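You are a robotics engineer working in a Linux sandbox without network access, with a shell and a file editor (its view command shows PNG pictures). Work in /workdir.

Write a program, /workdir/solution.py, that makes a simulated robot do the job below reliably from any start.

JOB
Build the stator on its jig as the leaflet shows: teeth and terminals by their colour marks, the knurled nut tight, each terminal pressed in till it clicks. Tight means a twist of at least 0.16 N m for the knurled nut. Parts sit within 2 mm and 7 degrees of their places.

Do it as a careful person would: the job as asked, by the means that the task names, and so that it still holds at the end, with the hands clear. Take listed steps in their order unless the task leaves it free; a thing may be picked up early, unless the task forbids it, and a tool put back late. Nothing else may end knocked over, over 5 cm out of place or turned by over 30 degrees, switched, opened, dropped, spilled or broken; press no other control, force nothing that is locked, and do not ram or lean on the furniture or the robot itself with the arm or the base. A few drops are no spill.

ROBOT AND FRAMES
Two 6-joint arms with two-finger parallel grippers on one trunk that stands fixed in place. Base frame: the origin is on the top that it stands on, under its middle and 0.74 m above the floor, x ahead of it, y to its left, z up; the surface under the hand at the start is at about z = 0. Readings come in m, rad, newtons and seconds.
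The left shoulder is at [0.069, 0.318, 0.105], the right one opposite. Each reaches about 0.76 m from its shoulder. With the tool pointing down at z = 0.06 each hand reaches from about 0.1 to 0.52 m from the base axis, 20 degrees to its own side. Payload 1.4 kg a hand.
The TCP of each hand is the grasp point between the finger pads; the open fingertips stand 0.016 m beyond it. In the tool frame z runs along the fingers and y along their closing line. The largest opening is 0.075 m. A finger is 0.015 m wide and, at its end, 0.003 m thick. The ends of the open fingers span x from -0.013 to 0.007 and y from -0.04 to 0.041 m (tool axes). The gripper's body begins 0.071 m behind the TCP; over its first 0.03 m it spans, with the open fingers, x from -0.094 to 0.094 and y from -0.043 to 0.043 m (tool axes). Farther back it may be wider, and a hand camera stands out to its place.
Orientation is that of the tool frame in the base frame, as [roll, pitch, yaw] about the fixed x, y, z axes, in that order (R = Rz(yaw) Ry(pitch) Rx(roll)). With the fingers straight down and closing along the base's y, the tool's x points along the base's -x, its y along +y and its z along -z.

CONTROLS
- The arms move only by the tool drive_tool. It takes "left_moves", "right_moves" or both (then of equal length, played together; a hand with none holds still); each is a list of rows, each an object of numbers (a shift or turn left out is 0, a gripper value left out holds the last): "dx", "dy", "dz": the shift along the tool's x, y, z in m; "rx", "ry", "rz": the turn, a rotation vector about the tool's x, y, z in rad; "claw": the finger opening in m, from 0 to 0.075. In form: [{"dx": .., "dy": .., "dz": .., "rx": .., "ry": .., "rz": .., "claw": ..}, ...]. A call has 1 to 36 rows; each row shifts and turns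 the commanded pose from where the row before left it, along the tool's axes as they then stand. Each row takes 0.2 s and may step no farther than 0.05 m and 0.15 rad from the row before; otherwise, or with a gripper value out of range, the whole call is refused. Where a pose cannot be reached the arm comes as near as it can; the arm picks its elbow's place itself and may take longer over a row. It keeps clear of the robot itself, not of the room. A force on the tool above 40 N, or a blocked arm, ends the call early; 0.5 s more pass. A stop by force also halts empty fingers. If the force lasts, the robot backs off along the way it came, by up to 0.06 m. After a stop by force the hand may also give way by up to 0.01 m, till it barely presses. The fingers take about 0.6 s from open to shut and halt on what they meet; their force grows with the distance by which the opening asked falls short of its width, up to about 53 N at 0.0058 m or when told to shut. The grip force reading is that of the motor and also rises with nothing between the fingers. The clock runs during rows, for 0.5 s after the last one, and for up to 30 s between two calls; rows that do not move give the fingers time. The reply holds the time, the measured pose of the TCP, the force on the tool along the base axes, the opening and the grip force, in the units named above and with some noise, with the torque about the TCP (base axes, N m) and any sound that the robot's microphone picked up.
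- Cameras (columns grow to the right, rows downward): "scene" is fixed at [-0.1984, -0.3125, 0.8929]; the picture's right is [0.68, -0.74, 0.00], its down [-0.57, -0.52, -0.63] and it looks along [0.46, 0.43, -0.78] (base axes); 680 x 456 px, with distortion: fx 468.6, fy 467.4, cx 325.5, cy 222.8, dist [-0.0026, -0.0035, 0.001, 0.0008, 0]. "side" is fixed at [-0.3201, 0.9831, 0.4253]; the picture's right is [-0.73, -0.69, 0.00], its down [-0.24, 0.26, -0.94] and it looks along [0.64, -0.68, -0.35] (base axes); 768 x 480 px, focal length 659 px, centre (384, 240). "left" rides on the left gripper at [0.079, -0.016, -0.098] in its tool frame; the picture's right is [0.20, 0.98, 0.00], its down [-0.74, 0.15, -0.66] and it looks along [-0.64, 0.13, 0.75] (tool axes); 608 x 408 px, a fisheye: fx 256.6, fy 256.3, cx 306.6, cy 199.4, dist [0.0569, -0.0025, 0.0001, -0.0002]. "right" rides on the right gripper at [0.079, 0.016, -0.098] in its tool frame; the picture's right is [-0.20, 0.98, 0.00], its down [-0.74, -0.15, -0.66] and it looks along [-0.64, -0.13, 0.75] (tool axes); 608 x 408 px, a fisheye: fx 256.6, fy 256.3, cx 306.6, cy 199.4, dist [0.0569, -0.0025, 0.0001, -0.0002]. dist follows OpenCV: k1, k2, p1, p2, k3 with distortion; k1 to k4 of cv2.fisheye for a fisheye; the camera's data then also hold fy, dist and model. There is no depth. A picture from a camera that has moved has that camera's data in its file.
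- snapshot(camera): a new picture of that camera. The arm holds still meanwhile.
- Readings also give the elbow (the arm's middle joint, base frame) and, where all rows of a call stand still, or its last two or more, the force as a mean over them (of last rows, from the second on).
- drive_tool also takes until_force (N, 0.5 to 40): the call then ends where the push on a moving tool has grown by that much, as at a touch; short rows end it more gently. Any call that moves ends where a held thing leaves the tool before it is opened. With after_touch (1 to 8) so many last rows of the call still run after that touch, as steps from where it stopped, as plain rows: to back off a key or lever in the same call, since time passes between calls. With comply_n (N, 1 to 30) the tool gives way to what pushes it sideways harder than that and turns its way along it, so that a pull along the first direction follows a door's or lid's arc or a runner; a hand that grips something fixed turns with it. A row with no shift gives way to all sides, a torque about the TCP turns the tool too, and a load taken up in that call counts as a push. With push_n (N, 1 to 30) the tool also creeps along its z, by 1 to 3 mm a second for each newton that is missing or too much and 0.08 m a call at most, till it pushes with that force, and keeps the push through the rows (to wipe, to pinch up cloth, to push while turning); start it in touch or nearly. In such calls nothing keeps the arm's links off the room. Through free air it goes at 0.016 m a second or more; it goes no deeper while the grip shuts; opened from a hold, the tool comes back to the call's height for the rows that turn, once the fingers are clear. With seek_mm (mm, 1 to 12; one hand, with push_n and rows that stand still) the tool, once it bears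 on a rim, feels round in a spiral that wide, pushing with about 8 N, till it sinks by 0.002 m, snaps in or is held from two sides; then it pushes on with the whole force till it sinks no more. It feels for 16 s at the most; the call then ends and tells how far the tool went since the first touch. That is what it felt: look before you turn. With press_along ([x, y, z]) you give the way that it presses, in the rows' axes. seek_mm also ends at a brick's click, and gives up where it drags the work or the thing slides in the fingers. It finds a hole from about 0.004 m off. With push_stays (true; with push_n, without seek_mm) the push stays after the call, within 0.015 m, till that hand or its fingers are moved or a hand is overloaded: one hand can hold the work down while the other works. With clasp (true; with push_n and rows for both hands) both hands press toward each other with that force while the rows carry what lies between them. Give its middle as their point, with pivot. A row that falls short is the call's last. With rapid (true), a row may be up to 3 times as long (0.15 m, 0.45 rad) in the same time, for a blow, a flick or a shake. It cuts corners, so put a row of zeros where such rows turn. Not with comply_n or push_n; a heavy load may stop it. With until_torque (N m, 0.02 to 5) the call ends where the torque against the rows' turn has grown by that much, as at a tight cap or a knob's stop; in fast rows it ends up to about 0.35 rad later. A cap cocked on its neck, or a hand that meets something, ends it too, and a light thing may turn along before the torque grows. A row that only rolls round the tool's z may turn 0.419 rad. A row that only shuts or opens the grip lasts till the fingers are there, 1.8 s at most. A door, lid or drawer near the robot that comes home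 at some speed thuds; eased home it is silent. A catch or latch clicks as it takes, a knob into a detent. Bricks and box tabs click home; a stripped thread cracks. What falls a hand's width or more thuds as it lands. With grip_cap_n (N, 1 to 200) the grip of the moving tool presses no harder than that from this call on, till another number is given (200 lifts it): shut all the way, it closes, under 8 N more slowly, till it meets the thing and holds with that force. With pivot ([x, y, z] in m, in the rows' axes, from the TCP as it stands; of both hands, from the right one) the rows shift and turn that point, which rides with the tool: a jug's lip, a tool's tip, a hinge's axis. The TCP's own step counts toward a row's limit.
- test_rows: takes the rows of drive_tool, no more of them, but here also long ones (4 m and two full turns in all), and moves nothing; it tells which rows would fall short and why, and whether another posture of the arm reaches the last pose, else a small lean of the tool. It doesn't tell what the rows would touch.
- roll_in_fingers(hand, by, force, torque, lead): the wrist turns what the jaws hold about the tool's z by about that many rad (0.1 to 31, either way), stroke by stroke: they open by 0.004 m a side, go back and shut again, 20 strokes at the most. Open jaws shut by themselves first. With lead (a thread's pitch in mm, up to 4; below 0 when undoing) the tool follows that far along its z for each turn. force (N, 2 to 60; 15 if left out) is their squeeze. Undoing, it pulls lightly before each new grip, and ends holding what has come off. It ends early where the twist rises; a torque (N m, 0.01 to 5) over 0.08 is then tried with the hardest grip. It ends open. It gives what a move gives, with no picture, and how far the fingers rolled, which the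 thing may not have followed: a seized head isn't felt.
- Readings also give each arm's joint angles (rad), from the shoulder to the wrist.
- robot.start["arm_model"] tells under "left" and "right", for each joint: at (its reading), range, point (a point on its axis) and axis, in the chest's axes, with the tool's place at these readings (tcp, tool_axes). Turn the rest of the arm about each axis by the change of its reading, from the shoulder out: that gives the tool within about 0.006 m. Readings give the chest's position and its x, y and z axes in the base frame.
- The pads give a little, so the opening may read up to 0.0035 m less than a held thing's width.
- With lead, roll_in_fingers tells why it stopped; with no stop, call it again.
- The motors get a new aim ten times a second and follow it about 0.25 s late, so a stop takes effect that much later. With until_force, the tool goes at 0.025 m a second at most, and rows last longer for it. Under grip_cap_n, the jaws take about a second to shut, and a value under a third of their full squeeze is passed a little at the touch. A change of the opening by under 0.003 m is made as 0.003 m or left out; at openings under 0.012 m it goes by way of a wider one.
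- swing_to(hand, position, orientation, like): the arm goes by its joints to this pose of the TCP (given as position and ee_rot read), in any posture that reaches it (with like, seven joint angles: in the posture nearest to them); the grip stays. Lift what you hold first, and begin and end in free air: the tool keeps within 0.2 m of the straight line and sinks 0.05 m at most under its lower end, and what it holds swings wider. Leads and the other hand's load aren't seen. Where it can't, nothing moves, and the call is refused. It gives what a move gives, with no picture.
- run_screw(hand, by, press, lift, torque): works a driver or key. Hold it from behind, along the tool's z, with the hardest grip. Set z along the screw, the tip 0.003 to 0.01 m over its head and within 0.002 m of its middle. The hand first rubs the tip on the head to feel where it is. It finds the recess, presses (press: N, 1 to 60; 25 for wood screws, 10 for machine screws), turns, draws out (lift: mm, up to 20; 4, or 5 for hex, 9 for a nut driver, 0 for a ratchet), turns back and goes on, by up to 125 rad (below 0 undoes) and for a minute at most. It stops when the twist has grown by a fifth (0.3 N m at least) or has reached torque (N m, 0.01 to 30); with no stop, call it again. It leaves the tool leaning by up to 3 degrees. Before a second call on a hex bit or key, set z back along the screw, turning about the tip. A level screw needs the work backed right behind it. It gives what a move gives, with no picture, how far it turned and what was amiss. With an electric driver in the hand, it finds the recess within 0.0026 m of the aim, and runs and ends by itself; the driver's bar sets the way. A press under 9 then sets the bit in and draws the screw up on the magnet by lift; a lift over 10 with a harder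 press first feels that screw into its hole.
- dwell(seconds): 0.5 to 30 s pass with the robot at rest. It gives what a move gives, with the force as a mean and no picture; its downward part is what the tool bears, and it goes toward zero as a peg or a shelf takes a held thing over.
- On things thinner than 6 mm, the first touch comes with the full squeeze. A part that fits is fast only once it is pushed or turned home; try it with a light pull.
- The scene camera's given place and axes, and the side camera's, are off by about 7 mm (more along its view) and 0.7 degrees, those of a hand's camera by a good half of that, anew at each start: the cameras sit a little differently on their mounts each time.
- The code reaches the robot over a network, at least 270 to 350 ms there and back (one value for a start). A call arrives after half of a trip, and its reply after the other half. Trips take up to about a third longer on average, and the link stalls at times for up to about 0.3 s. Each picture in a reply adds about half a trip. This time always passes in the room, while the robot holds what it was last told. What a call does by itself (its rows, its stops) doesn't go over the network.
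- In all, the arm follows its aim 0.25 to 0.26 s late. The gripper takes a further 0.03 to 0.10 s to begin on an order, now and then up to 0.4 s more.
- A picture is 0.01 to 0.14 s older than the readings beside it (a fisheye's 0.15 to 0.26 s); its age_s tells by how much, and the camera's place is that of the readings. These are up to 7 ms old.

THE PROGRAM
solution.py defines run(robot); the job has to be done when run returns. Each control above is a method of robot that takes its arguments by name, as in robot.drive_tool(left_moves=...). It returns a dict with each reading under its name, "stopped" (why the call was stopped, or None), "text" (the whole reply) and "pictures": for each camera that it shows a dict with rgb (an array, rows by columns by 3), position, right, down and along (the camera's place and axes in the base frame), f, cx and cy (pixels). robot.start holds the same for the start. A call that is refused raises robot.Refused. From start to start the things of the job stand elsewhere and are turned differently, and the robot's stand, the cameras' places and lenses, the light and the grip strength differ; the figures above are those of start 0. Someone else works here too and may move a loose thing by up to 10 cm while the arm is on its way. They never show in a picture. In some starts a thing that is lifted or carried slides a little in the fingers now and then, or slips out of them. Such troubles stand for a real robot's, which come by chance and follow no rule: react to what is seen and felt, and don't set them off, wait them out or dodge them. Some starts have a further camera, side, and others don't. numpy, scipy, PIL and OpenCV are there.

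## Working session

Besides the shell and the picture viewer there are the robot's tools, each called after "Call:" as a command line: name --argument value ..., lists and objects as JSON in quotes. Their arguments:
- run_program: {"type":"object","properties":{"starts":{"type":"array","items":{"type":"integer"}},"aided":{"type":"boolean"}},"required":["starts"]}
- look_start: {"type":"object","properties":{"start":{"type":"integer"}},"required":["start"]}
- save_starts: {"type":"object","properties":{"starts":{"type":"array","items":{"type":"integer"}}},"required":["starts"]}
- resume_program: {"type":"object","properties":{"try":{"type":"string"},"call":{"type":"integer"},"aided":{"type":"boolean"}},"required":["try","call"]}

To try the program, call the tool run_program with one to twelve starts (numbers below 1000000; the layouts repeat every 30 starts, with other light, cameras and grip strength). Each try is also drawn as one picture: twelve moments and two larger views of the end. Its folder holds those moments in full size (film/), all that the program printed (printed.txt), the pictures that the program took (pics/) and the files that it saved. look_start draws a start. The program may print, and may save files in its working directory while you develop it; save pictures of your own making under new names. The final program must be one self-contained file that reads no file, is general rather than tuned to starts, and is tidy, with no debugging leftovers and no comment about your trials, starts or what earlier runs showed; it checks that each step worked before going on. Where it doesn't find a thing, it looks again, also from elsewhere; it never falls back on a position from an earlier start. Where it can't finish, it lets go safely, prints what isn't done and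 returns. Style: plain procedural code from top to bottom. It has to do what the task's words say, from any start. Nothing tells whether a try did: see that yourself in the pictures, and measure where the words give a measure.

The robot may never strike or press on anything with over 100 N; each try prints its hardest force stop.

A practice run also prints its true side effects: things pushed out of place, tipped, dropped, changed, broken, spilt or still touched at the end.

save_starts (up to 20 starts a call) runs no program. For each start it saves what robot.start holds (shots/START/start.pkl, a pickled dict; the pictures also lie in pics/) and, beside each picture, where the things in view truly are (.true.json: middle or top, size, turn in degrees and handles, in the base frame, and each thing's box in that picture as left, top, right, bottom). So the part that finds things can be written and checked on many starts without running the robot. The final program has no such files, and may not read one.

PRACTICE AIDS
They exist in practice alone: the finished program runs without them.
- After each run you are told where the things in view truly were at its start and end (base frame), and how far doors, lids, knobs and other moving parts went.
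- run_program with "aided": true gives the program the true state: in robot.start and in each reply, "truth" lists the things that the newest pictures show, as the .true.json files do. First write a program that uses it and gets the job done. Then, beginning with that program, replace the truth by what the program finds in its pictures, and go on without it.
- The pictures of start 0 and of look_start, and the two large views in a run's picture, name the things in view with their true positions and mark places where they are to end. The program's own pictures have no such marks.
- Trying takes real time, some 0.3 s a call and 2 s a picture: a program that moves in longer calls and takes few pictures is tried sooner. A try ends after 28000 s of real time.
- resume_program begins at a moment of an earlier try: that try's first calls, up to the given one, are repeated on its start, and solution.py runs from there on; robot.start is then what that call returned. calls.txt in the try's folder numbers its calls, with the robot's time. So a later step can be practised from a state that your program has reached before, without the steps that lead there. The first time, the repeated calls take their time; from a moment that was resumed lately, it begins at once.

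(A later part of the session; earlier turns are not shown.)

```bash
cd /workdir && cat src/f_*.py src/g_*.py
```

```text
# ---------------------------------------------------------------- keeping clear

THINGS = []       # the parts of the job
FIXTURES = []     # what else stands on the table
ARM = {hand: dict(opening=0.075, holds=None, grip=None, sag=np.zeros(6), way=np.zeros(6), push=0.0) for hand in SIDE}
FINGER = shape(fingers(0.0, [TIP])[:1], 4 * MM), shape(fingers(0.0, [ROOT])[:1], 9 * MM)
FINGER_BALLS = np.concatenate([np.c_[points, np.full(len(points), radius)] for part, radius in zip(FINGER, (0, 2 * MM))
                               for points in (part['edges'][:, 0], part['skin'], part['corners'][0])])
PALM_BALLS = np.r_[grid([-0.08, -0.046, -0.012], [-0.028, 0, 0.028], [-0.075], [0.023]),
                   [[-0.044, 0, -0.12, 0.036], [0.035, 0, -0.125, 0.02], [0.082, 0.016, -0.112, 0.02], [0.082, -0.016, -0.112, 0.02]]]


def body(solids, pose):
    return dict(model=shape(solids, 10 * MM), pose=pose)


STAND_GUARDS = [body([(lathe([(20, -108), (40, -92), (50, -65), (50, 65), (40, 92), (20, 108)], sides=12), DARK)],
                     foot(hand) @ shift(z=0.047) @ rx(np.pi / 2)) for hand in SIDE]


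def hand_balls(opening, rough=False):
    finger = FINGER_BALLS[::6] + [0, 0, 0, 3 * MM] if rough else FINGER_BALLS
    finger = finger + [0, opening / 2, 0, 0]
    return np.r_[finger, finger * [1, -1, 1, 1], PALM_BALLS]


def true_links(hand, q):
    return [foot_error(hand, ERROR[hand]) @ frame for frame in links(hand, q + ERROR[hand][:6])]


def link_balls(frames):
    """Balls along the upper arm (the first five), the forearm and the wrist."""
    shoulder, elbow, pitch, wrist, _ = frames
    points = [apply(shoulder, grid([0], [0], np.linspace(0, 0.264, 5))), apply(elbow, grid(np.linspace(0.06, 0.2, 3), [0], [0.05])),
              apply(pitch, grid([0], [0], [0, -0.04])), apply(wrist, np.zeros((1, 3)))]
    return np.concatenate(points, -2), np.r_[[0.04] * 8, 0.048, 0.048, 0.045]


def gap_to(bodies, points, radii=0.0, enough=0.03):
    """For each set of balls (sets x balls x 3), its least distance from the bodies."""
    radii = np.broadcast_to(radii, points.shape[:2])
    gap = np.full(points.shape[:2], enough)
    low, high = (points - radii[..., None]).min((0, 1)) - enough, (points + radii[..., None]).max((0, 1)) + enough
    for other in bodies:
        corners = apply(other['pose'], np.concatenate(other['model']['corners']))
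        if (corners.min(0) > high).any() or (corners.max(0) < low).any():
            continue
        near = np.maximum(corners.min(0) - points, points - corners.max(0)).max(-1) < np.minimum(gap + radii, radii + enough)
        planes = other['model']['planes']
        depth = apply(inv(other['pose']), points[near]) @ planes[..., :3].reshape(-1, 3).T + planes[..., 3].ravel()
        gap[near] = np.minimum(gap[near], depth.reshape(-1, *planes.shape[:2]).max(2).min(1) - radii[near])
    return gap.min(1)


def surroundings(*without):
    held = [arm['holds'] for arm in ARM.values()]
    return FIXTURES + [t for t in THINGS if t['pose'] is not None and not any(t is other for other in (*held, *without))]


def clearance(hand, q, opening, bodies, load=None, rough=False, floor=0.0):
    """For each posture, how near the arm, the hand and its load come to the bodies, the table and the arm itself."""
    frames, balls = true_links(hand, q), hand_balls(opening, rough)
    arm, arm_radii = link_balls(frames)
    if load is not None:
        balls = np.r_[np.c_[load, np.zeros(len(load))], balls]
    points, radii = np.concatenate([apply(frames[-1], balls[:, :3]), arm[:, 5:]], 1), np.r_[balls[:, 3], arm_radii[5:]]
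    palm = slice(-len(PALM_BALLS) - 6, -6)
    own = norm(points[:, palm, None] - arm[:, None, :5], axis=-1) - radii[palm, None] - arm_radii[:5]
    return np.min([gap_to(bodies, points, radii), (points[..., 2] - radii).min(1) - floor, own.min((1, 2))], axis=0)


def other_hand(hand):
    return 'left' if hand == 'right' else 'right'


def gap_between_arms(hand, q, other_q):
    sets = []
    for name, joints in ((hand, q), (other_hand(hand), other_q[None])):
        frames = true_links(name, joints)
        arm, radii = link_balls(frames)
        tool = apply(frames[-1], np.array([[-0.044, 0, -0.07], [-0.044, 0, -0.15], [0.08, 0, -0.1], [0, 0, 0.0]]))
        sets.append((np.concatenate([arm, tool], 1), np.r_[radii, 0.085, 0.08, 0.035, 0.05]))
    (mine, my_radii), (theirs, their_radii) = sets
    return (norm(mine[:, :, None] - theirs[0], axis=-1) - my_radii[:, None] - their_radii).min((1, 2))


def gap_to_guard(hand, q):
    """How far the hand is from where the robot, going by its readings, won't let it go: close to an arm's stand or to its own upper arm."""
    frames, balls = links(hand, q), hand_balls(0.03, rough=True)
    points = apply(frames[-1], balls[:, :3])
    x, y, z = np.moveaxis(apply(inv(frames[0]), points), -1, 0)
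    along = np.clip(z, 0, 0.264)
    from_arm = norm([x, y, z - along], axis=0) - (0.044 - 0.1 * along) - balls[:, 3]
    return np.minimum(gap_to(STAND_GUARDS, points, balls[:, 3]) + 0.005, from_arm.min(1))


def load_points(hand):
    thing = ARM[hand]['holds']
    return None if thing is None else apply(ARM[hand]['grip'], thing['model']['outer'])


# ---------------------------------------------------------------- moving

ROW_KEYS = ('dx', 'dy', 'dz', 'rx', 'ry', 'rz')
OVER_TEETH, OVER_ALL = 0.072, 0.13
CRUISE = dict(height=OVER_ALL)    # the hands travel above things that may have been moved or not seen yet
FRICTION = np.array([2.4, 4.8, 3.4, 2.5, 2.3, 2.2]) / 1000    # the angle by which each moving joint trails its aim
STIFFNESS = np.array([80, 80, 80, 10, 10, 10])    # of the joints, in N m per rad
SOUNDS = []
REFUSED = {hand: [] for hand in SIDE}    # postures that the robot, keeping clear of itself, has not allowed


class Mishap(Exception):
    """A step went otherwise than planned and has to be planned anew."""


def read_joints(reply, hand):
    T = shift(*reply[hand + '_position'])
    T[:3, :3] = Rotation.from_euler('xyz', reply[hand + '_ee_rot']).as_matrix()
    return inverse(hand, T)


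def note(reply, hand, guided=False):
    """Take in a reply. After a stop, or a move that the robot guided itself, its command is only roughly known."""
    arm = ARM[hand]
    arm.update(joints=read_joints(reply, hand), width=reply[hand + '_grip_width'], reply=reply)
    SOUNDS.append(reply.get('heard') or '')
    if guided or reply.get('stopped') or 'out of reach' in reply.get('text', ''):
        arm.update(aim=arm['joints'], sent=arm['joints'], push=0.0, adrift=True)
    arm['barred'] = 'would meet' in reply.get('text', '')
    if arm['barred']:
        REFUSED[hand].append(arm['joints'])
    if arm['holds'] and arm['opening'] == 0 and arm['width'] < 3 * MM:
        thing, arm['holds'] = arm['holds'], None
        thing.update(pose=None, near=here(hand)[:3, 3], sure=False)
        raise Mishap(f"the {thing['name']} has slipped out of the fingers")
    return reply


def here(hand):
    return tool_pose(hand, ARM[hand]['joints'])


def rows_between(poses):
    return [dict(zip(ROW_KEYS, map(float, step))) for step in untwist(inv(poses[:-1]) @ poses[1:])]


def send(robot, hand, rows, **options):
    for first in range(0, len(rows), 36):
        try:
            reply = note(robot.drive_tool(**{hand + '_moves': rows[first:first + 36]}, **options), hand)
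        except robot.Refused as refusal:
            note(ARM[hand]['reply'], hand, guided=True)
            raise Mishap(f'a move was refused: {refusal}')
        if reply['stopped']:
            break
    return reply


def drive(robot, hand, postures, opening=None, touching=False, push=0.0, **options):
    """Drive through these postures, one a row, making up for the joints' sag and friction. In free air the sag is measured anew.
    opening: taken up half way. push: how hard the held thing is pressed down; it is built up or let off before the move."""
    if ARM[hand]['adrift']:
        anchor(robot, hand)
    arm, aims = ARM[hand], [ARM[hand]['sent']]
    ramp = np.linspace(arm['push'], push, 1 + int(np.ceil(abs(push - arm['push']) / 4)))[1:]
    postures = np.clip(np.r_[np.tile(arm['aim'], (len(ramp), 1)), postures], LOW + 0.01, HIGH - 0.01)
    steps = np.diff(np.r_[[arm['joints']], postures], axis=0)
    steps[0] *= np.abs(steps[0]) > 0.0012
    for posture, step, force in zip(postures, steps, np.r_[ramp, np.full(len(postures), push)]):
        arm['way'] = np.clip(arm['way'] + step / 0.0008, -1, 1)
        lead = FRICTION * arm['way'] - arm['sag'] + (force * pressing(hand, posture, arm['grip']) if force else 0)
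        aims.append(np.clip(posture + lead, LOW + 0.002, HIGH - 0.002))
    poses = forward(hand, np.array(aims))
    steps_of_tool = untwist(inv(poses[:-1]) @ poses[1:])
    pieces = np.ceil(np.maximum(norm(steps_of_tool[:, :3], axis=1) / 0.049, norm(steps_of_tool[:, 3:], axis=1) / 0.149) + 1e-9).astype(int)
    poses = forward(hand, np.concatenate([aims[:1]] + [np.linspace(a, b, n + (n > 1) + 1)[1:] for a, b, n in zip(aims, aims[1:], pieces)]))
    rows = rows_between(poses) + [dict(dx=0.0)]
    if opening is not None:
        rows[len(rows) // 2]['claw'] = arm['opening'] = float(opening)
    arm.update(aim=postures[-1], sent=aims[-1], push=push)
    reply = send(robot, hand, rows, **options)
    SPY.servo.append((hand, touching, arm['holds'] and arm['holds']['kind'], arm['aim'], arm['sent'], arm['joints'], arm['way'], arm['sag'], steps[-3:], np.abs(steps).sum(0)))
    if not touching and not len(ramp):
        arm['sag'] = np.clip(arm['sag'] + (arm['joints'] - arm['aim']) * (1.0 if np.abs(steps).sum() > 0.3 else 0.6), -0.035, 0.035)
    return reply


def pressing(hand, q, grip):
    """How far each joint's command has to lead to press a thing in this grip straight down with one newton."""
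    heights = (tool_pose(hand, q[..., None, :] + 1e-5 * np.eye(7, 6)) @ grip[..., None, :, :])[..., 2, 3]
    return (heights[..., 6:] - heights[..., :6]) / 1e-5 / STIFFNESS


def anchor(robot, hand):
    """Give the robot's command a known pose again."""
    arm = ARM[hand]
    aim = np.clip(arm['joints'] - arm['sag'], LOW + 0.01, HIGH - 0.01)
    T = forward(hand, aim)
    try:
        note(robot.swing_to(hand=hand, position=T[:3, 3].tolist(), orientation=Rotation.from_matrix(T[:3, :3]).as_euler('xyz').tolist(),
                            like=[float(q) for q in arm['reply'][hand + '_joint angles']]), hand)
        arm.update(aim=arm['joints'], sent=aim, adrift=False)
    except robot.Refused:
        pass


def timed(hand, path, speed):
    """Postures along a fine path, a row's time apart, setting off and arriving gently."""
    poses = forward(hand, path)
    steps = untwist(inv(poses[:-1]) @ poses[1:])
    rows = np.maximum(norm(steps[:, :3], axis=1) / (0.2 * speed), norm(steps[:, 3:], axis=1) / min(0.14, 1.2 * speed))
    rows = np.r_[0, np.cumsum(rows + 1e-9)]
    count = int(np.ceil(rows[-1] + 1.2))
    pace = np.minimum(np.minimum(np.arange(count) + 1, count - np.arange(count) - 0.3) / 2, 1)
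    while pace.sum() < rows[-1]:
        pace = np.insert(pace, len(pace) // 2, 1)
    return np.stack([np.interp(np.cumsum(pace) / pace.sum() * rows[-1], rows, q) for q in path.T], 1)


def through(corners, step=0.05):
    """A fine path through these postures, straight in the joints."""
    legs = [np.linspace(a, b, 2 + int(np.abs((b - a) * [1, 1, 1, 0.7, 0.7, 0.4]).max() / step))[1:] for a, b in zip(corners, corners[1:])]
    return np.concatenate([corners[:1]] + legs)


def perches(hand, q):
    """A posture and ever higher ones above it, drawn in and leaning out as far as need be."""
    T, found = forward(hand, q), [q]
    outward = rz(-SIDE[hand] * q[0])
    radius = (inv(foot(hand) @ outward) @ T)[0, 3]
    for rise, pull in ((0.025, 0.0), (0.05, 0.1), (0.08, 0.3), (0.11, 0.6), (0.15, 1.0)):
        place = shift(*T[:3, 3]) @ outward @ shift((0.27 - radius) * pull, 0, rise)
        options = inverse(hand, place @ ry(-np.arange(0, 1.2, 0.06)) @ inv(shift(*T[:3, 3]) @ outward) @ T)
        found += list(options[slack(options) > 0.03][:1])
    return found


def gap_to_robot(hand, q):
    return np.minimum(gap_to_guard(hand, q), gap_between_arms(hand, q, ARM[other_hand(hand)]['aim']))


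def route(hand, goal, opening):
    """The shortest way to a posture that keeps clear of everything, else the widest one."""
    start, bodies, load = ARM[hand]['aim'], surroundings(), load_points(hand)
    ups, downs = perches(hand, start), perches(hand, goal)
    underside = hand_balls(opening, True)[:, :3] if load is None else np.r_[hand_balls(opening, True)[:, :3], load]
    best = (-np.inf, None)
    for i, j in sorted(grid(range(len(ups)), range(len(downs))).tolist(), key=lambda pair: sum(pair) + 0.3 * max(pair)):
        path = through(np.array([start, ups[i], downs[j], goal]))
        tools = tool_pose(hand, path)
        from_ends, heights = tools[:, None, :3, 3] - tools[[0, -1], :3, 3], apply(tools, underside)[..., 2].min(1)
        margin = 0.2 * (heights + 5 * MM - np.minimum(CRUISE['height'], (heights[[0, -1]] + 0.6 * norm(from_ends[..., :2], axis=2)).min(1))).min()
        if margin > best[0]:
            gaps = np.minimum(clearance(hand, path, opening, bodies, load, True, -0.005), gap_to_robot(hand, path) + 0.003)
            margin = min(margin, (gaps - np.minimum(0.02, (gaps[[0, -1]] + 0.15 * norm(from_ends, axis=2)).min(1) - 2 * MM)).min())
            best = max(best, (margin, path), key=lambda way: way[0])
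        if best[0] >= 0:
            break
    return best[1], best[0]


def back_off(robot, hand):
    """Leave the edge of what the robot allows, by a short move that leads away from its body and keeps clear of the things."""
    q = joints_for(hand, shift(*0.025 * unit(grid([-1, 0, 1], [-1, 0, 1], [0, 1])).T) @ here(hand))
    q = q[slack(q) > 0.01]
    room = clearance(hand, q, ARM[hand]['opening'], surroundings(), load_points(hand), floor=-0.005)
    merit = gap_to_robot(hand, q) + 3 * np.minimum(room, 0.006) + 0.004 * np.random.random(len(q))
    glide(robot, hand, *tool_pose(hand, q[np.argsort(-merit)[:1]]), speed=0.05)


def travel(robot, hand, goal, opening=None, speed=0.22):
    """Go to a posture through free air. False if the arm doesn't get there."""
    for _ in range(3 if np.isfinite(goal).all() else 0):
        if ARM[hand]['barred']:
            back_off(robot, hand)
        path, margin = route(hand, goal, max(ARM[hand]['opening'], opening or 0))
        reply = drive(robot, hand, timed(hand, path, speed), opening)
        dbg('   travel', hand, round(margin * 1e3, 1), mm(inv(forward(hand, goal)) @ forward(hand, ARM[hand]['joints'])), (ARM[hand]['sag'] * 1e3).round())
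        if reply['stopped']:
            CRUISE['height'] = OVER_ALL
        elif norm((forward(hand, ARM[hand]['joints']) - forward(hand, goal))[:3, 3]) < 0.012:
            return True
    return False


def allowed(robot, hand, tools, leeway=0.0):
    """Whether the robot lets the hand travel to these poses, and stray from the last by this much. A refusal is kept in mind."""
    park(robot, other_hand(hand))
    postures = joints_for(hand, np.r_[tools, shift(*leeway * unit(grid([-1], [-1, 1], [-0.5])).T) @ tools[-1]])
    path = route(hand, postures[0], ARM[hand]['opening'])[0]
    path = np.r_[[ARM[hand]['sent']], path[np.linspace(0, len(path) - 1, 12).astype(int)[1:]], postures[np.isfinite(postures).all(1)][1:]]
    if 'would meet' not in robot.test_rows(**{hand + '_moves': rows_between(forward(hand, path))})['text']:
        return True
    REFUSED[hand].append(postures[len(tools) - 1])
    return False


def go_to(robot, hand, pose, opening=None):
    """Travel to a pose of the tool, with the other arm out of the way."""
    park(robot, other_hand(hand))
    if not travel(robot, hand, joints_for(hand, pose), opening):
        raise Mishap(f"the {hand} hand doesn't get to its place")


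def glide(robot, hand, *poses, speed=0.08, **options):
    """Move the tool in short straight lines through these true poses."""
    corners = np.array([ARM[hand]['aim']] + [joints_for(hand, T) for T in poses])
    corners = corners[np.isfinite(corners).all(1)]
    path = [corners[:1]]
    for a, b in zip(forward(hand, corners), forward(hand, corners[1:])):
        path.append(inverse(hand, a @ twist(np.outer(untwist(inv(a) @ b), np.linspace(0.1, 1, 10)))))
    path = np.concatenate(path)
    path = np.clip(path[np.isfinite(path).all(1)], LOW + 0.002, HIGH - 0.002)
    return drive(robot, hand, timed(hand, path, speed) if len(path) > 1 else path, **options)


def home_in(robot, hand, pose, within=0.7 * MM, tries=3, speed=0.05, point=(0.0, 0.0, 0.01)):
    """Move to a pose and correct till a point in the tool frame has come to rest near enough to its place."""
    for _ in range(tries):
        glide(robot, hand, pose, speed=speed)
        miss = apply(here(hand), np.array(point)) - apply(pose, np.array(point))
        dbg('   home', (miss * 1e3).round(1))
        if norm(miss * [1, 1, 0.6]) < within:
            return
    if ARM[hand]['barred'] and norm(miss) > 3 * MM:
        raise Mishap(f"the robot doesn't let the {hand} hand get to its place")


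def set_opening(robot, hand, opening):
    ARM[hand]['opening'] = opening
    return send(robot, hand, [dict(claw=float(opening)), dict(dx=0.0)])


def look(robot, hand):
    return make_view(hand, robot.snapshot(camera=hand)['pictures'][hand], ARM[hand]['joints'], ARM[hand]['width'])


def posture(hand, heading, radius, height, lean, roll=0.0):
    """The tool at a heading (outward is positive) and distance from the arm's foot, leaning out."""
    return inverse(hand, foot(hand) @ rz(heading * SIDE[hand]) @ shift(radius, 0, height) @ ry(-lean) @ rz(roll * SIDE[hand]) @ DOWN)


def parked(hand):
    return posture(hand, 1.2, 0.32, 0.2, 0.4)


def park(robot, hand):
    if np.abs(parked(hand) - ARM[hand]['aim']).max() > 0.05:
        travel(robot, hand, parked(hand))


# ---------------------------------------------------------------- the survey

SWEEP = [(1.1, 0.16, 0.16, 0.0), (0.3, 0.16, 0.16, 0.0), (-0.45, 0.16, 0.16, 0.0), (-1.2, 0.16, 0.16, 0.0), (-0.7, 0.24, 0.16, 0.2, -1.9),
         (-1.0, 0.3, 0.21, 0.3), (-0.35, 0.3, 0.21, 0.3), (0.3, 0.3, 0.21, 0.3), (0.95, 0.3, 0.21, 0.3), (0.8, 0.24, 0.16, 0.2, 1.9)]


def calibration_postures(hand, jig, count):
    """Postures as unlike one another as can be, from which the hand's camera sees the jig."""
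    facing = -SIDE[hand] * np.arctan2(*(inv(foot(hand)) @ jig)[[1, 0], 3])
    q = np.random.default_rng(0).uniform([facing - 0.8, -0.6, 0.5, -0.2, 0.8, -1.9], [facing + 0.8, 1.0, 2.3, 1.46, 2.35, 1.9], (30000, 6))
    tool = forward(hand, q)
    camera = tool @ mount(hand)
    distance = norm(camera[:, :3, 3] - jig[:3, 3], axis=1)
    fair = (camera[:, 2, 3] > 0.5 * distance) & (tool[:, 2, 2] < -0.6) & (tool[:, 2, 3] < 0.3) & (tool[:, 1, 3] * SIDE[hand] > -0.08)
    q, tool, distance = q[fair], tool[fair], distance[fair]
    fair = in_plain_view(hand, 0.075, tool, apply(jig, MARKS)).sum(1) > 10
    q, distance = q[fair], distance[fair]
    fair = clearance(hand, q, 0.075, FIXTURES, rough=True, floor=OVER_ALL - 0.02) > 0.02
    q = q[fair][np.argsort(distance[fair])[:120]]
    chosen = list(q[:1])
    while 0 < len(chosen) < count:
        chosen.append(q[norm((q[:, None] - chosen) * [1, 1, 1, 1, 1.3, 0.5], axis=2).min(1).argmax()])
    return sorted(chosen, key=lambda q: q[5])


def robot_fixtures():
    """The trunk, whose pole leans back, and the arms' feet."""
    trunk = [rod(51, 0, 46, sides=16), box(-36, 36, 36, 46, 64), rod(33, 64, 100, sides=16), np.r_[rod(22, 90, 100, sides=12), rod(22, 440, 450, -120, sides=12)]]
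    stand = [box(-42, 28, 101, 0, 4), rod(33, 0, 60, sides=16), lathe([(33, 55), (44, 80), (44, 130)], sides=16)]
    return [body([(corners, DARK) for corners in solids], pose) for solids, pose in ((trunk, np.eye(4)), (stand, foot('left')), (stand, foot('right')))]


def sweep(robot, astray):
    """Pictures of the whole table from both hands, with the jig's marks in them."""
    views = []
    for hand in SIDE:
        park(robot, other_hand(hand))
        for heading, *place in SWEEP:
            travel(robot, hand, posture(hand, heading + astray, *place))
            views.append(look(robot, hand))
            views[-1]['marks'] = find_marks(views[-1])
    return views


def survey(robot):
    """Find the jig, calibrate the arms on it, and find the things. False if the jig doesn't show."""
    FIXTURES[:] = robot_fixtures() + [body([(box(465, 700, 900, 0, 450), DARK)], np.eye(4))]
    for hand in SIDE:
        note(robot.start, hand, guided=True)
    for hand in SIDE:
        glide(robot, hand, tool_pose(hand, posture(hand, -ARM[hand]['aim'][0], 0.24, 0.19, 0.2)), speed=0.15, opening=0.075)
    views = []
    for astray in (0.0, 0.2, -0.2):
        views += sweep(robot, astray)
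        if any(view['marks'] for view in views):
            break
    else:
        return False
    tools = {hand: measure_fingertips(hand, [v for v in views if v['hand'] == hand])[0] for hand in SIDE}
    jig, _ = calibrate(views, tools)
    for hand in SIDE:
        park(robot, other_hand(hand))
        for goal in calibration_postures(hand, jig, 7):
            travel(robot, hand, goal)
            views.append(look(robot, hand))
            views[-1]['marks'] = find_marks(views[-1])
    jig, misfit = calibrate(views, tools)
    dbg('jig', jig[:2, 3], misfit)
    balance_colours([develop(view) for view in views], jig)
    views = [develop(view) for view in views]
    JIG['pose'], LEAFLET['pose'] = jig, find_leaflet(views, jig)
    FIXTURES[:] = robot_fixtures() + [JIG, FIXTURES[-1] if LEAFLET['pose'] is None else LEAFLET]
    list_things()
    find_things(views, jig[:2, 3], TABLE)
    if any(t['pose'] is None for t in THINGS):
        search(robot, views)
    CRUISE['height'] = OVER_TEETH
    return True
```

```bash
cd /workdir && cat src/h_*.py; cat dev/main.py dev/spy.py
```

```text
# ---------------------------------------------------------------- grips, and which hand takes a thing where

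HOVER = 0.025
ELBOW_ROOM = 0.012    # how much wider than a thing the fingers open to take it
NARROW = 0.006    # the opening for pushing a thing
TOOTH_FACES = [(0, 0, 0.0127, 0.01, 0.0255), (np.pi, 0, 0.0087, 0.0195, 0.0255),    # turn, offset, top, depth and width of a hold on each side
               (np.pi / 2, 0.002, 0.0127, 0.017, 0.0214), (-np.pi / 2, 0.002, 0.0127, 0.017, 0.0214)]
PAD = np.array([(x, 0, 15.7 - up) for up in range(30) for x in np.arange(6.7, -4.2 - 0.92 * up, -0.9)]) * MM
BASES = np.array([np.zeros(3)] + [foot(hand)[:3, 3] for hand in SIDE])    # of the trunk and the arms
FUMBLES = []    # where a thing could not be taken, and with which grip


def pinch(places, degrees, depth, width, cost=0.0, best=15, final=True):
    """Grips that reach depth down from the top of each place and close along its y, tilted about that line."""
    tilts = np.radians(degrees)
    turned = DOWN @ ry(-tilts)
    pads = apply(turned, PAD)
    lowest = pads[..., 2].min(1)
    aside = np.average(pads[..., 0], 1, pads[..., 2] < lowest[:, None] + depth)
    tools = compose(places, shift(-aside, 0, -depth - lowest) @ turned)
    costs = np.resize(cost + 0.4 * (tilts - np.radians(best)) ** 2, len(tools))
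    return [dict(tool=tool, width=width, cost=c, final=final) for tool, c in zip(tools, costs)]


def list_grips(kind):
    """The ways to hold a kind of thing; only the final ones will do to build it in."""
    tilts, both, crosswise = np.arange(-20, 55, 10), rz(around(2)), rz(around(2) + np.pi / 2)
    if kind == 'tooth':
        head = shift(z=0.0605)
        grips = (pinch(head @ crosswise, np.arange(-5, 40, 10), 0.0095, 0.0129)
                 + pinch(head @ crosswise, [-50, -40, -30, -20, 45, 55, 65], 0.0095, 0.0129, final=False)
                 + pinch(head @ both, np.arange(-55, 70, 10), 0.009, 0.0143, 0.1, final=False))
        for up, x, top, depth, width in TOOTH_FACES:
            face = shift(x) @ rz(up) @ ry(np.pi / 2) @ shift(z=top)
            grips += pinch(shift(z=0.036) @ face @ both, np.arange(-50, 55, 10), depth, width, 0.15, final=False)
            grips += pinch(shift(z=0.03025) @ face @ crosswise, [-20, 0, 20, 40], 0.018, 0.0605, 0.6, final=False)
        return grips
    if kind == 'terminal':
        belly = shift(-0.006, 0, 0.0205) @ ry(-np.pi / 2)
        return (pinch(belly @ rz(np.pi), [44, 47, 50], 0.0105, 0.0117, best=50) + pinch(belly @ both, np.arange(-35, 50, 10), 0.0105, 0.0117, final=False)
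                + pinch(shift(z=-0.0032) @ belly @ crosswise, np.arange(-35, 50, 10), 0.0105, 0.0346, 0.6, final=False))
    if kind == 'sleeve':
        return (pinch(compose(both @ shift(0.074, 0, 0.03), both), tilts, 0.02, 0.014)
                + pinch(compose(rz(around(12)) @ shift(0, 0.0558, 0.03), both), tilts, 0.02, 0.0063, 0.1, final=False))
    top, depth, width = dict(mandrel=(0.0645, 0.011, 0.0228), board=(0.0153, 0.0105, 0.0362), nut=(0.0204, 0.013, 0.0292))[kind]
    boss = shift(z=top) @ rz(around(24 if kind == 'board' else 12))
    if kind == 'nut':
        either_end, belly = np.r_[boss, rx(np.pi) @ rz(around(12))], shift(-0.0146, 0, 0.0125) @ ry(-np.pi / 2)
        return (pinch(boss, [0], depth, width, best=0) + pinch(belly @ both, np.arange(-30, 40, 10), 0.021, width, final=False)
                + pinch(either_end, [-40, -35, -15, 5, 15, 25, 35, 50, 55], depth, width, final=False))
    grips = pinch(boss, tilts, depth, width) + pinch(boss, tilts + 5, depth, width, final=False)
    if kind == 'mandrel':
        grips += pinch(shift(-0.0293, 0, 0.026) @ ry(-np.pi / 2) @ both, np.arange(-50, 55, 10), 0.04, 0.0586, 0.2, final=False)
    return grips


def usable_grips(thing):
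    """The grips at which the hand touches the thing with its pads alone, as arrays."""
    model = thing['model']
    if 'grips' not in model:
        grips = [g for g in list_grips(thing['kind']) for balls in [np.r_[hand_balls(g['width'] + 3 * MM), hand_balls(g['width'] + ELBOW_ROOM + 3 * MM)]]
                 if gap_to([dict(model=model, pose=inv(g['tool']))], balls[None, :, :3], balls[:, 3])[0] > 0]
        model['grips'] = {key: np.array([g[key] for g in grips]) for key in grips[0]}
    return model['grips']


def ease(q):
    """How far a posture is from the joints' limits, from the stretched arm and from one so folded that the hand meets it."""
    folded = q[..., 2] + 0.51 * q[..., 3] + 0.25 * np.exp(-q[..., 5] ** 2)
    return np.minimum(slack(q), np.nan_to_num(np.minimum(q[..., 2] - 0.42, 3.22 - folded), nan=-1.0))


def free_spots(thing, count=45):
    """Poses, spread over the table, in which a thing could be set down for a while."""
    cells = grid(np.arange(0.13, 0.47, 0.015), JIG['pose'][1, 3] + np.arange(-0.5, 0.5, 0.015), [0.005])
    shunned = [(base, 0.19) for base in BASES] + [(fumble['place'], 0.05) for fumble in FUMBLES]
    cells = cells[np.all([norm((cells - place)[:, :2], axis=1) > distance for place, distance in shunned], axis=0)]
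    radius = norm(thing['model']['hull'][:, :2], axis=1).max() + (0.04 if thing['kind'] == 'tooth' else 0.015)
    room = gap_to(surroundings(thing), cells[:, None], enough=radius + 0.02) - radius
    fair = room > min(0, np.sort(room)[-3 * count])
    cells, room = cells[fair], room[fair]
    chosen = [room.argmax()]
    while len(chosen) < min(count, len(cells)):
        chosen.append((norm(cells[:, None] - cells[chosen], axis=2).min(1) + room).argmax())
    rests = [FALLEN_TERMINAL if thing['kind'] == 'terminal' else np.eye(4)]
    if thing['kind'] == 'tooth' and not is_upright(thing['pose']):
        rests.append(max((lying(*side) for side in TOOTH_SIDES), key=lambda rest: rest[2, :3] @ thing['pose'][2, :3]))
    if thing['kind'] in FALLEN and not is_upright(thing['pose']):
        rests.append(FALLEN[thing['kind']])
    return compose(shift(*cells[chosen, :2].T), compose(rz(around(12)), np.array(rests)))


def reach_costs(hand, tools, least=0.03):
    """The cost of reaching tool poses (places x steps on the way there x grips) with at least this ease, and the postures."""
    q = joints_for(hand, tools)
    room, distance = ease(q).min(1), norm(tools[:, -1, :, :2, 3] - foot(hand)[:2, 3], axis=-1)
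    costs = 0.4 * np.clip(1 - room / 0.2, 0, 1) ** 2 + 30 * np.maximum(0.03 - room, 0) + 0.5 * np.abs(distance - 0.27)
    return np.where(room > least, costs, np.inf), q


def crowding(hand, q, openings, bodies, least=1.5 * MM):
    """The cost of coming near to the bodies with the hand in these postures (steps x grips x joints)."""
    gaps = np.zeros(len(openings))
    for opening in set(openings):
        these = openings == opening
        gaps[these] = clearance(hand, q[:, these].reshape(-1, 6), opening, bodies, floor=-0.006).reshape(len(q), -1).min(0)
    return np.where(gaps > least, 0.6 * np.clip(1 - (gaps - least) / 0.008, 0, 1) ** 2, np.inf)


def nearness_to_robot(hand, q):
    """The cost of postures that the robot may not allow: near its own body or the parked arm, or like one that it has refused."""
    gaps = np.minimum(gap_to_guard(hand, q), gap_between_arms(hand, q, parked(other_hand(hand))))
    unlikeness = norm(q[:, None] - np.reshape(REFUSED[hand], (-1, 6)), axis=2).min(1, initial=9.0)
    return 130 * np.maximum(0.01 - gaps, 0) + 3 * np.exp(-(unlikeness / 0.3) ** 2)


def hiding(hand, q, bodies):
    """The cost of postures in which something stands between the hand's camera and its fingertips."""
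    sight = np.linspace([0, 0, 0.011], mount(hand)[:3, 3], 12)[3:]
    return 200 * np.clip(0.007 - gap_to(bodies, apply(tool_pose(hand, q), sight)), 0, 0.007)


def movable(things):
    return [t for t in things if t.get('kind') not in (None, *FLAT) and not t['fitted']]


def immovable(things):
    return [t for t in things if not movable([t])]


def fumbles_with(thing):
    return [fumble for fumble in FUMBLES if fumble['kind'] == thing['kind'] and norm(fumble['place'] - middle(thing)) < 0.02]


def ways_to_take(thing):
    """The poses that a thing may be thought to have, each with the room between the open fingers and a cost."""
    turns = rz(around(24 if thing['kind'] == 'terminal' and is_upright(thing['pose']) else 1))
    return [dict(thing=thing, pose=pose, room=room, cost=cost) for pose in thing['pose'] @ turns for room, cost in ((ELBOW_ROOM, 0.0), (0.0055, 1.0))]


def cheapest_chain(costs, ends, starts):
    """Carries (hand, from, to, grip) from one of the first places to an end, and their cost; costs are by hand, place and grip."""
    to_go = np.where(ends, 0.0, np.inf)
    for _ in range(4):
        onward = (costs + to_go[:, None])[:, starts:]
        total = 1 + costs + onward.min(1, keepdims=True)
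        to_go = np.where(ends, 0.0, total.min((0, 2)))
    node, steps = to_go[:starts].argmin(), []
    while np.isfinite(to_go[node]) and not ends[node] and len(steps) < 5:
        h, g = np.unravel_index(total[:, node].argmin(), total[:, node].shape)
        steps.append((h, node, starts + onward[h, :, g].argmin(), g))
        node = steps[-1][2]
    return steps, to_go[:starts].min()


def first_carry(things, stops, goals, lead_in, building):
    """The first carry on the cheapest way to bring one of these like things to one of the goals, by way of the stops if need be.
    For building, the way may be blocked by loose things, which the carry then names."""
    grips, hover, starts = usable_grips(things[0]), shift(z=np.array([HOVER, HOVER / 2, 0])), [way for t in things for way in ways_to_take(t)]
    ways = np.r_[hover @ np.r_[[start['pose'] for start in starts], stops][:, None], [[goal @ lead_in, hover[0] @ goal, goal] for goal in goals]]
    ends, rooms = np.arange(len(ways)) >= len(ways) - len(goals), np.full(len(ways), ELBOW_ROOM)
    rooms[:len(starts)], rooms[ends & building] = [start['room'] for start in starts], 0.0
    openings = grips['width'] + rooms[:, None]
    least_ease = np.where(ends & building & (things[0]['kind'] == 'terminal'), -0.02, 0.03)[:, None]
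    costs, postures = map(np.array, zip(*[reach_costs(hand, ways[:, :, None] @ grips['tool'], least_ease) for hand in SIDE]))
    costs += grips['cost'] / 2
    costs[:, (ends & building)[:, None] & ~grips['final'] | (openings > 0.075)] = np.inf
    for node, start in enumerate(starts):
        costs[:, node] += start['cost']
        for h, g in [fumble['grip'] for fumble in fumbles_with(start['thing'])]:
            costs[h, node] += 0.2 + 1.2 * np.exp(-(norm(grips['tool'] - grips['tool'][g], axis=(1, 2)) / 0.35) ** 2)
    checked = set()
    while (chain := cheapest_chain(costs, ends, len(starts)))[0]:
        (h, first, second, g), thing = chain[0][0], starts[chain[0][0][1]]['thing']
        others, fresh = surroundings(thing), {(h, node) for h, a, b, _ in chain[0] for node in (a, b)} - checked
        if not fresh:
            hand = list(SIDE)[h]
            gaps = [clearance(hand, postures[h, first, :, g], openings[first, g], [t], floor=-1.0).min() for t in movable(others)]
            return dict(starts[first], hand=hand, grip=(h, g), tool=grips['tool'][g], width=grips['width'][g], opening=openings[first, g],
                        onward=ways[second] @ grips['tool'][g], target=ways[second, -1], final=ends[second] and building, cost=chain[1],
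                        blocker=movable(others)[np.argmin(gaps)] if min(gaps, default=1) <= 1.5 * MM else None)
        for h, node in fresh:
            hand, usable, final = list(SIDE)[h], np.isfinite(costs[h, node]), ends[node] and building
            q, opening = postures[h, node][:, usable], openings[node, usable]
            cost = crowding(hand, q, opening, others, -0.5 * MM if final else 1.5 * MM)
            if node < len(starts) and building:
                cost = np.minimum(cost, crowding(hand, q, opening, immovable(others)) + 2.2)
            pressed = q[-1] + (18.0 if final and thing['kind'] == 'terminal' else 0.0) * pressing(hand, q[-1], inv(grips['tool'][usable]))
            cost += np.maximum(nearness_to_robot(hand, q[0]), nearness_to_robot(hand, pressed))
            costs[h, node, usable] += cost + (0 if final else hiding(hand, q[-1], others))
        checked |= fresh
    return None


def clearing(thing, beside):
    """The carry that takes a loose thing well away from another, if there is one."""
    spots = free_spots(thing)
    return first_carry([thing], spots[:0], spots[norm(spots[:, :3, 3] - middle(beside), axis=1) > 0.13], shift(z=HOVER), False)


def is_cornered(thing, step):
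    return step is None or step['cost'] > 6.0 or len(fumbles_with(thing)) > 2


def plan(things, goals, lead_in):
    """The thing to move next and its carry, if it has one: one of these like things, to a goal or to a free spot for a new grip,
    or a thing that is in their way."""
    step = first_carry(things, np.zeros((0, 4, 4)), goals, lead_in, True)
    if step is None or step['cost'] > 3.0:
        step = first_carry(things, free_spots(min(things, key=lambda t: middle(t)[2])), goals, lead_in, True)
    thing = step['thing'] if step else things[np.random.randint(len(things))]
    if step and step['blocker']:
        thing, step = step['blocker'], clearing(step['blocker'], thing)
    for other in movable(surroundings(thing)) if is_cornered(thing, step) else []:
        if norm(middle(other) - middle(thing)) < 0.085 and not is_cornered(other, carry := clearing(other, thing)):
            return other, carry
    return thing, step


def cramping(place, others):
    """The cost of leaving a thing at this place."""
    from_robot = norm((place - BASES)[:, :2], axis=1).min()
    return (40 * max(0.15 - from_robot, 0) + 15 * (0.07 - gap_to(others, place[None, None], enough=0.07)[0])
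            + 20 * abs(place[0] - np.clip(place[0], 0.1, 0.45)) + sum(norm(place - fumble['place']) < 0.03 for fumble in FUMBLES))


def list_nudges(thing):
    """Ways to push a thing out of a corner with the fingertips, the best first: the hand, and the tool's poses from above it to the end."""
    place, points, others = middle(thing), apply(thing['pose'], thing['model']['outer']), surroundings(thing)
    pokes = compose(compose(rz(around(12)), ry(np.radians([0, 15, 28, 40, 50]))), DOWN @ rz(around(8))) @ shift(z=-0.0157)
    pokes = shift(z=heights(thing).min() + MM - apply(pokes, hand_balls(NARROW)[:, :3])[..., 2].min(1)) @ pokes
    options = []
    for push in np.concatenate([rz(around(16))[:, :3, 0] * length for length in (0.05, 0.085)]):
        track = points + [0, 0, 0.003] + push * np.linspace(0, 1, 8)[:, None, None]
        gaps = gap_to(immovable(others), track)
        if gaps.min() < min(gaps[0], 0.0) - 0.002 or gaps[0] < -0.015:
            continue
        behind = (place - unit(push) * (((place - points) @ unit(push)).max() + 0.013)) * [1, 1, 0]
        tools = shift(*(behind + np.array([[0, 0, HOVER], 0 * push, push / 2, push])).T)[:, None] @ pokes
        for hand in SIDE:
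            (costs,), (q,) = reach_costs(hand, tools[None])
            in_view = in_plain_view(hand, NARROW, tools[0], place[None])[:, 0]
            usable = np.nonzero(np.isfinite(costs) & in_view)[0]
            if len(usable):
                q, opening = q[:, usable], np.full(len(usable), NARROW)
                costs = costs[usable] + crowding(hand, q, opening, others) + crowding(hand, q[:2], opening, [thing])
                costs += np.max([nearness_to_robot(hand, stage) for stage in q], 0) + 0.3 * np.random.random(len(usable))
                costs += cramping(place + push, others) + 2 * (gap_to(movable(others), track[1:]).min() < 0)
                options += [(costs[i], hand, tools[:, usable[i]]) for i in np.argsort(costs)[:3] if np.isfinite(costs[i])]
    dbg('nudges', [(round(o[0], 1), o[1][0]) for o in sorted(options, key=lambda option: option[0])[:8]], len(options))
    return [option[1:] for option in sorted(options, key=lambda option: option[0])]


def run(robot):
    robot=Spy(robot)
    try:
        if not resumed():
            survey(robot); checkpoint('survey')
            dbg('missing',[t['name'] for t in THINGS if t['pose'] is None])
        build(robot)
        stand_back(robot)
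        print('not done',not_done())
    except Exception:
        import traceback; dbg(traceback.format_exc())
    finally:
        dbg('END t',SPY.last.get('t')); save_log()
import pickle, time, os, json
np.set_printoptions(precision=4, suppress=True, linewidth=200)
_LOG=open('debug.txt','w',buffering=1)
def dbg(*a):
    print(f'[{SPY.n}]',*[round(float(x),3) if isinstance(x,(float,np.floating)) else x for x in a],file=_LOG)
def mm(T):
    v=untwist(T); return f"({' '.join(f'{x*1e3:.1f}' for x in v[:3])} | {' '.join(f'{x:.1f}' for x in np.degrees(v[3:]))})"
class Spy:
    def __init__(s,robot):
        global SPY; SPY=s
        s.r=robot; s.start=robot.start; s.Refused=robot.Refused; s.n=0; s.log=[]; s.servo=[]; s.last=robot.start; s.loud=False; s.truth=None
    def __getattr__(s,name):
        def call(**k):
            r=getattr(s.r,name)(**k); s.n+=1
            if name=='snapshot':
                h=k['camera']; s.log.append(dict(h=h,pic=r['pictures'][h],truth=r.get('truth'),r=s.last,name='',n=s.n,state=state())); s.truth=r.get('truth')
            else:
                if 't' in r: s.last=r
                extra={a:b for a,b in r.items() if not a.startswith(('left_','right_','chest')) and 'joints allow' not in a and a not in ('t','text','pictures','truth','stops so far') and b is not None}
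                if extra or s.loud:
                    h=k.get('hand') or ('left' if 'left_moves' in k else 'right')
                    dbg('  call',name,h,{a:b for a,b in k.items() if 'moves' not in a},'t',r.get('t'),'F',r.get(h+'_ft_force'),'w',r.get(h+'_grip_width'),extra)
            return r
        return call
def state():
    return dict(n=SPY.n,t=SPY.last.get('t'),ERROR={h:e.copy() for h,e in ERROR.items()},WHITE=dict(WHITE),LENS=dict(LENS),jig=JIG['pose'],
        things=[{k:v for k,v in t.items() if k!='model'} for t in THINGS],leaflet=LEAFLET['pose'],
        arm={h:dict(a,reply=None,holds=None if a['holds'] is None else [t is a['holds'] for t in THINGS].index(True)) for h,a in ARM.items()})
def restore(S):
    ERROR.update(S['ERROR']); WHITE.update(S['WHITE']); LENS.update(S['LENS']); JIG['pose']=S['jig']; LEAFLET['pose']=S['leaflet']
    if not THINGS: list_things()
    for t,u in zip(THINGS,S['things']): t.update(u)
    FIXTURES[:]=robot_fixtures()+[JIG,LEAFLET]; CRUISE['height']=OVER_TEETH
    for h,a in S['arm'].items(): ARM[h].update(a,holds=None if a['holds'] is None else THINGS[a['holds']])
def checkpoint(name):
    pickle.dump(state(),open(f'ck_{SPY.n}.pkl','wb')); dbg('== checkpoint',name,'t',SPY.last.get('t'))
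def resumed():
    """state of the run that is being resumed, if any: the checkpoint whose arm postures match"""
    import glob
    if SPY.start.get('t',9)<1: return False
    r=SPY.r.dwell(seconds=0.5); best=(9,None,None)
    for f in sorted(glob.glob('/workdir/runs/*/ck_*.pkl')):
        S=pickle.load(open(f,'rb'))
        d=sum(np.abs(read_joints(r,h)-S['arm'][h]['joints']).sum() for h in SIDE)+0.01*abs(S.get('t',r['t']-5)-r['t'])
        if d<best[0]: best=(d,f,S)
    S=best[2]; restore(S); SPY.n=S['n']+1; SPY.last=r; dbg('resumed',best[:2])
    for h in SIDE:
        ARM[h].setdefault('sent',ARM[h]['aim']); ARM[h].setdefault('adrift',False); note(r,h)
    return True
def save_log(): pickle.dump(SPY.log,open('log.pkl','wb')); pickle.dump(SPY.servo,open('servo.pkl','wb'))
def truths(names=('nut','board','mandrel')):
    T=SPY.truth or []
    T=T['things'] if isinstance(T,dict) else T
    return ' '.join(f"{t['name'].split()[-1 if 'terminal' not in t['name'] else 0]}{t['centre']}{t['yaw']:.0f}/{t['tilt']}" for t in T if any(n in t['name'] for n in names))
def truth_near(thing):
    T=SPY.truth or []
    T=T['things'] if isinstance(T,dict) else T
    T=[t for t in T if all(w in t['name'] for w in thing['name'].split())]
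    if not T or thing['pose'] is None: return ''
    t=min(T,key=lambda t:norm(np.array(t['centre'])-middle(thing)))
    return f"T{t['centre']}{t['yaw']:.0f}/{t['tilt']}".replace(' ','')
```

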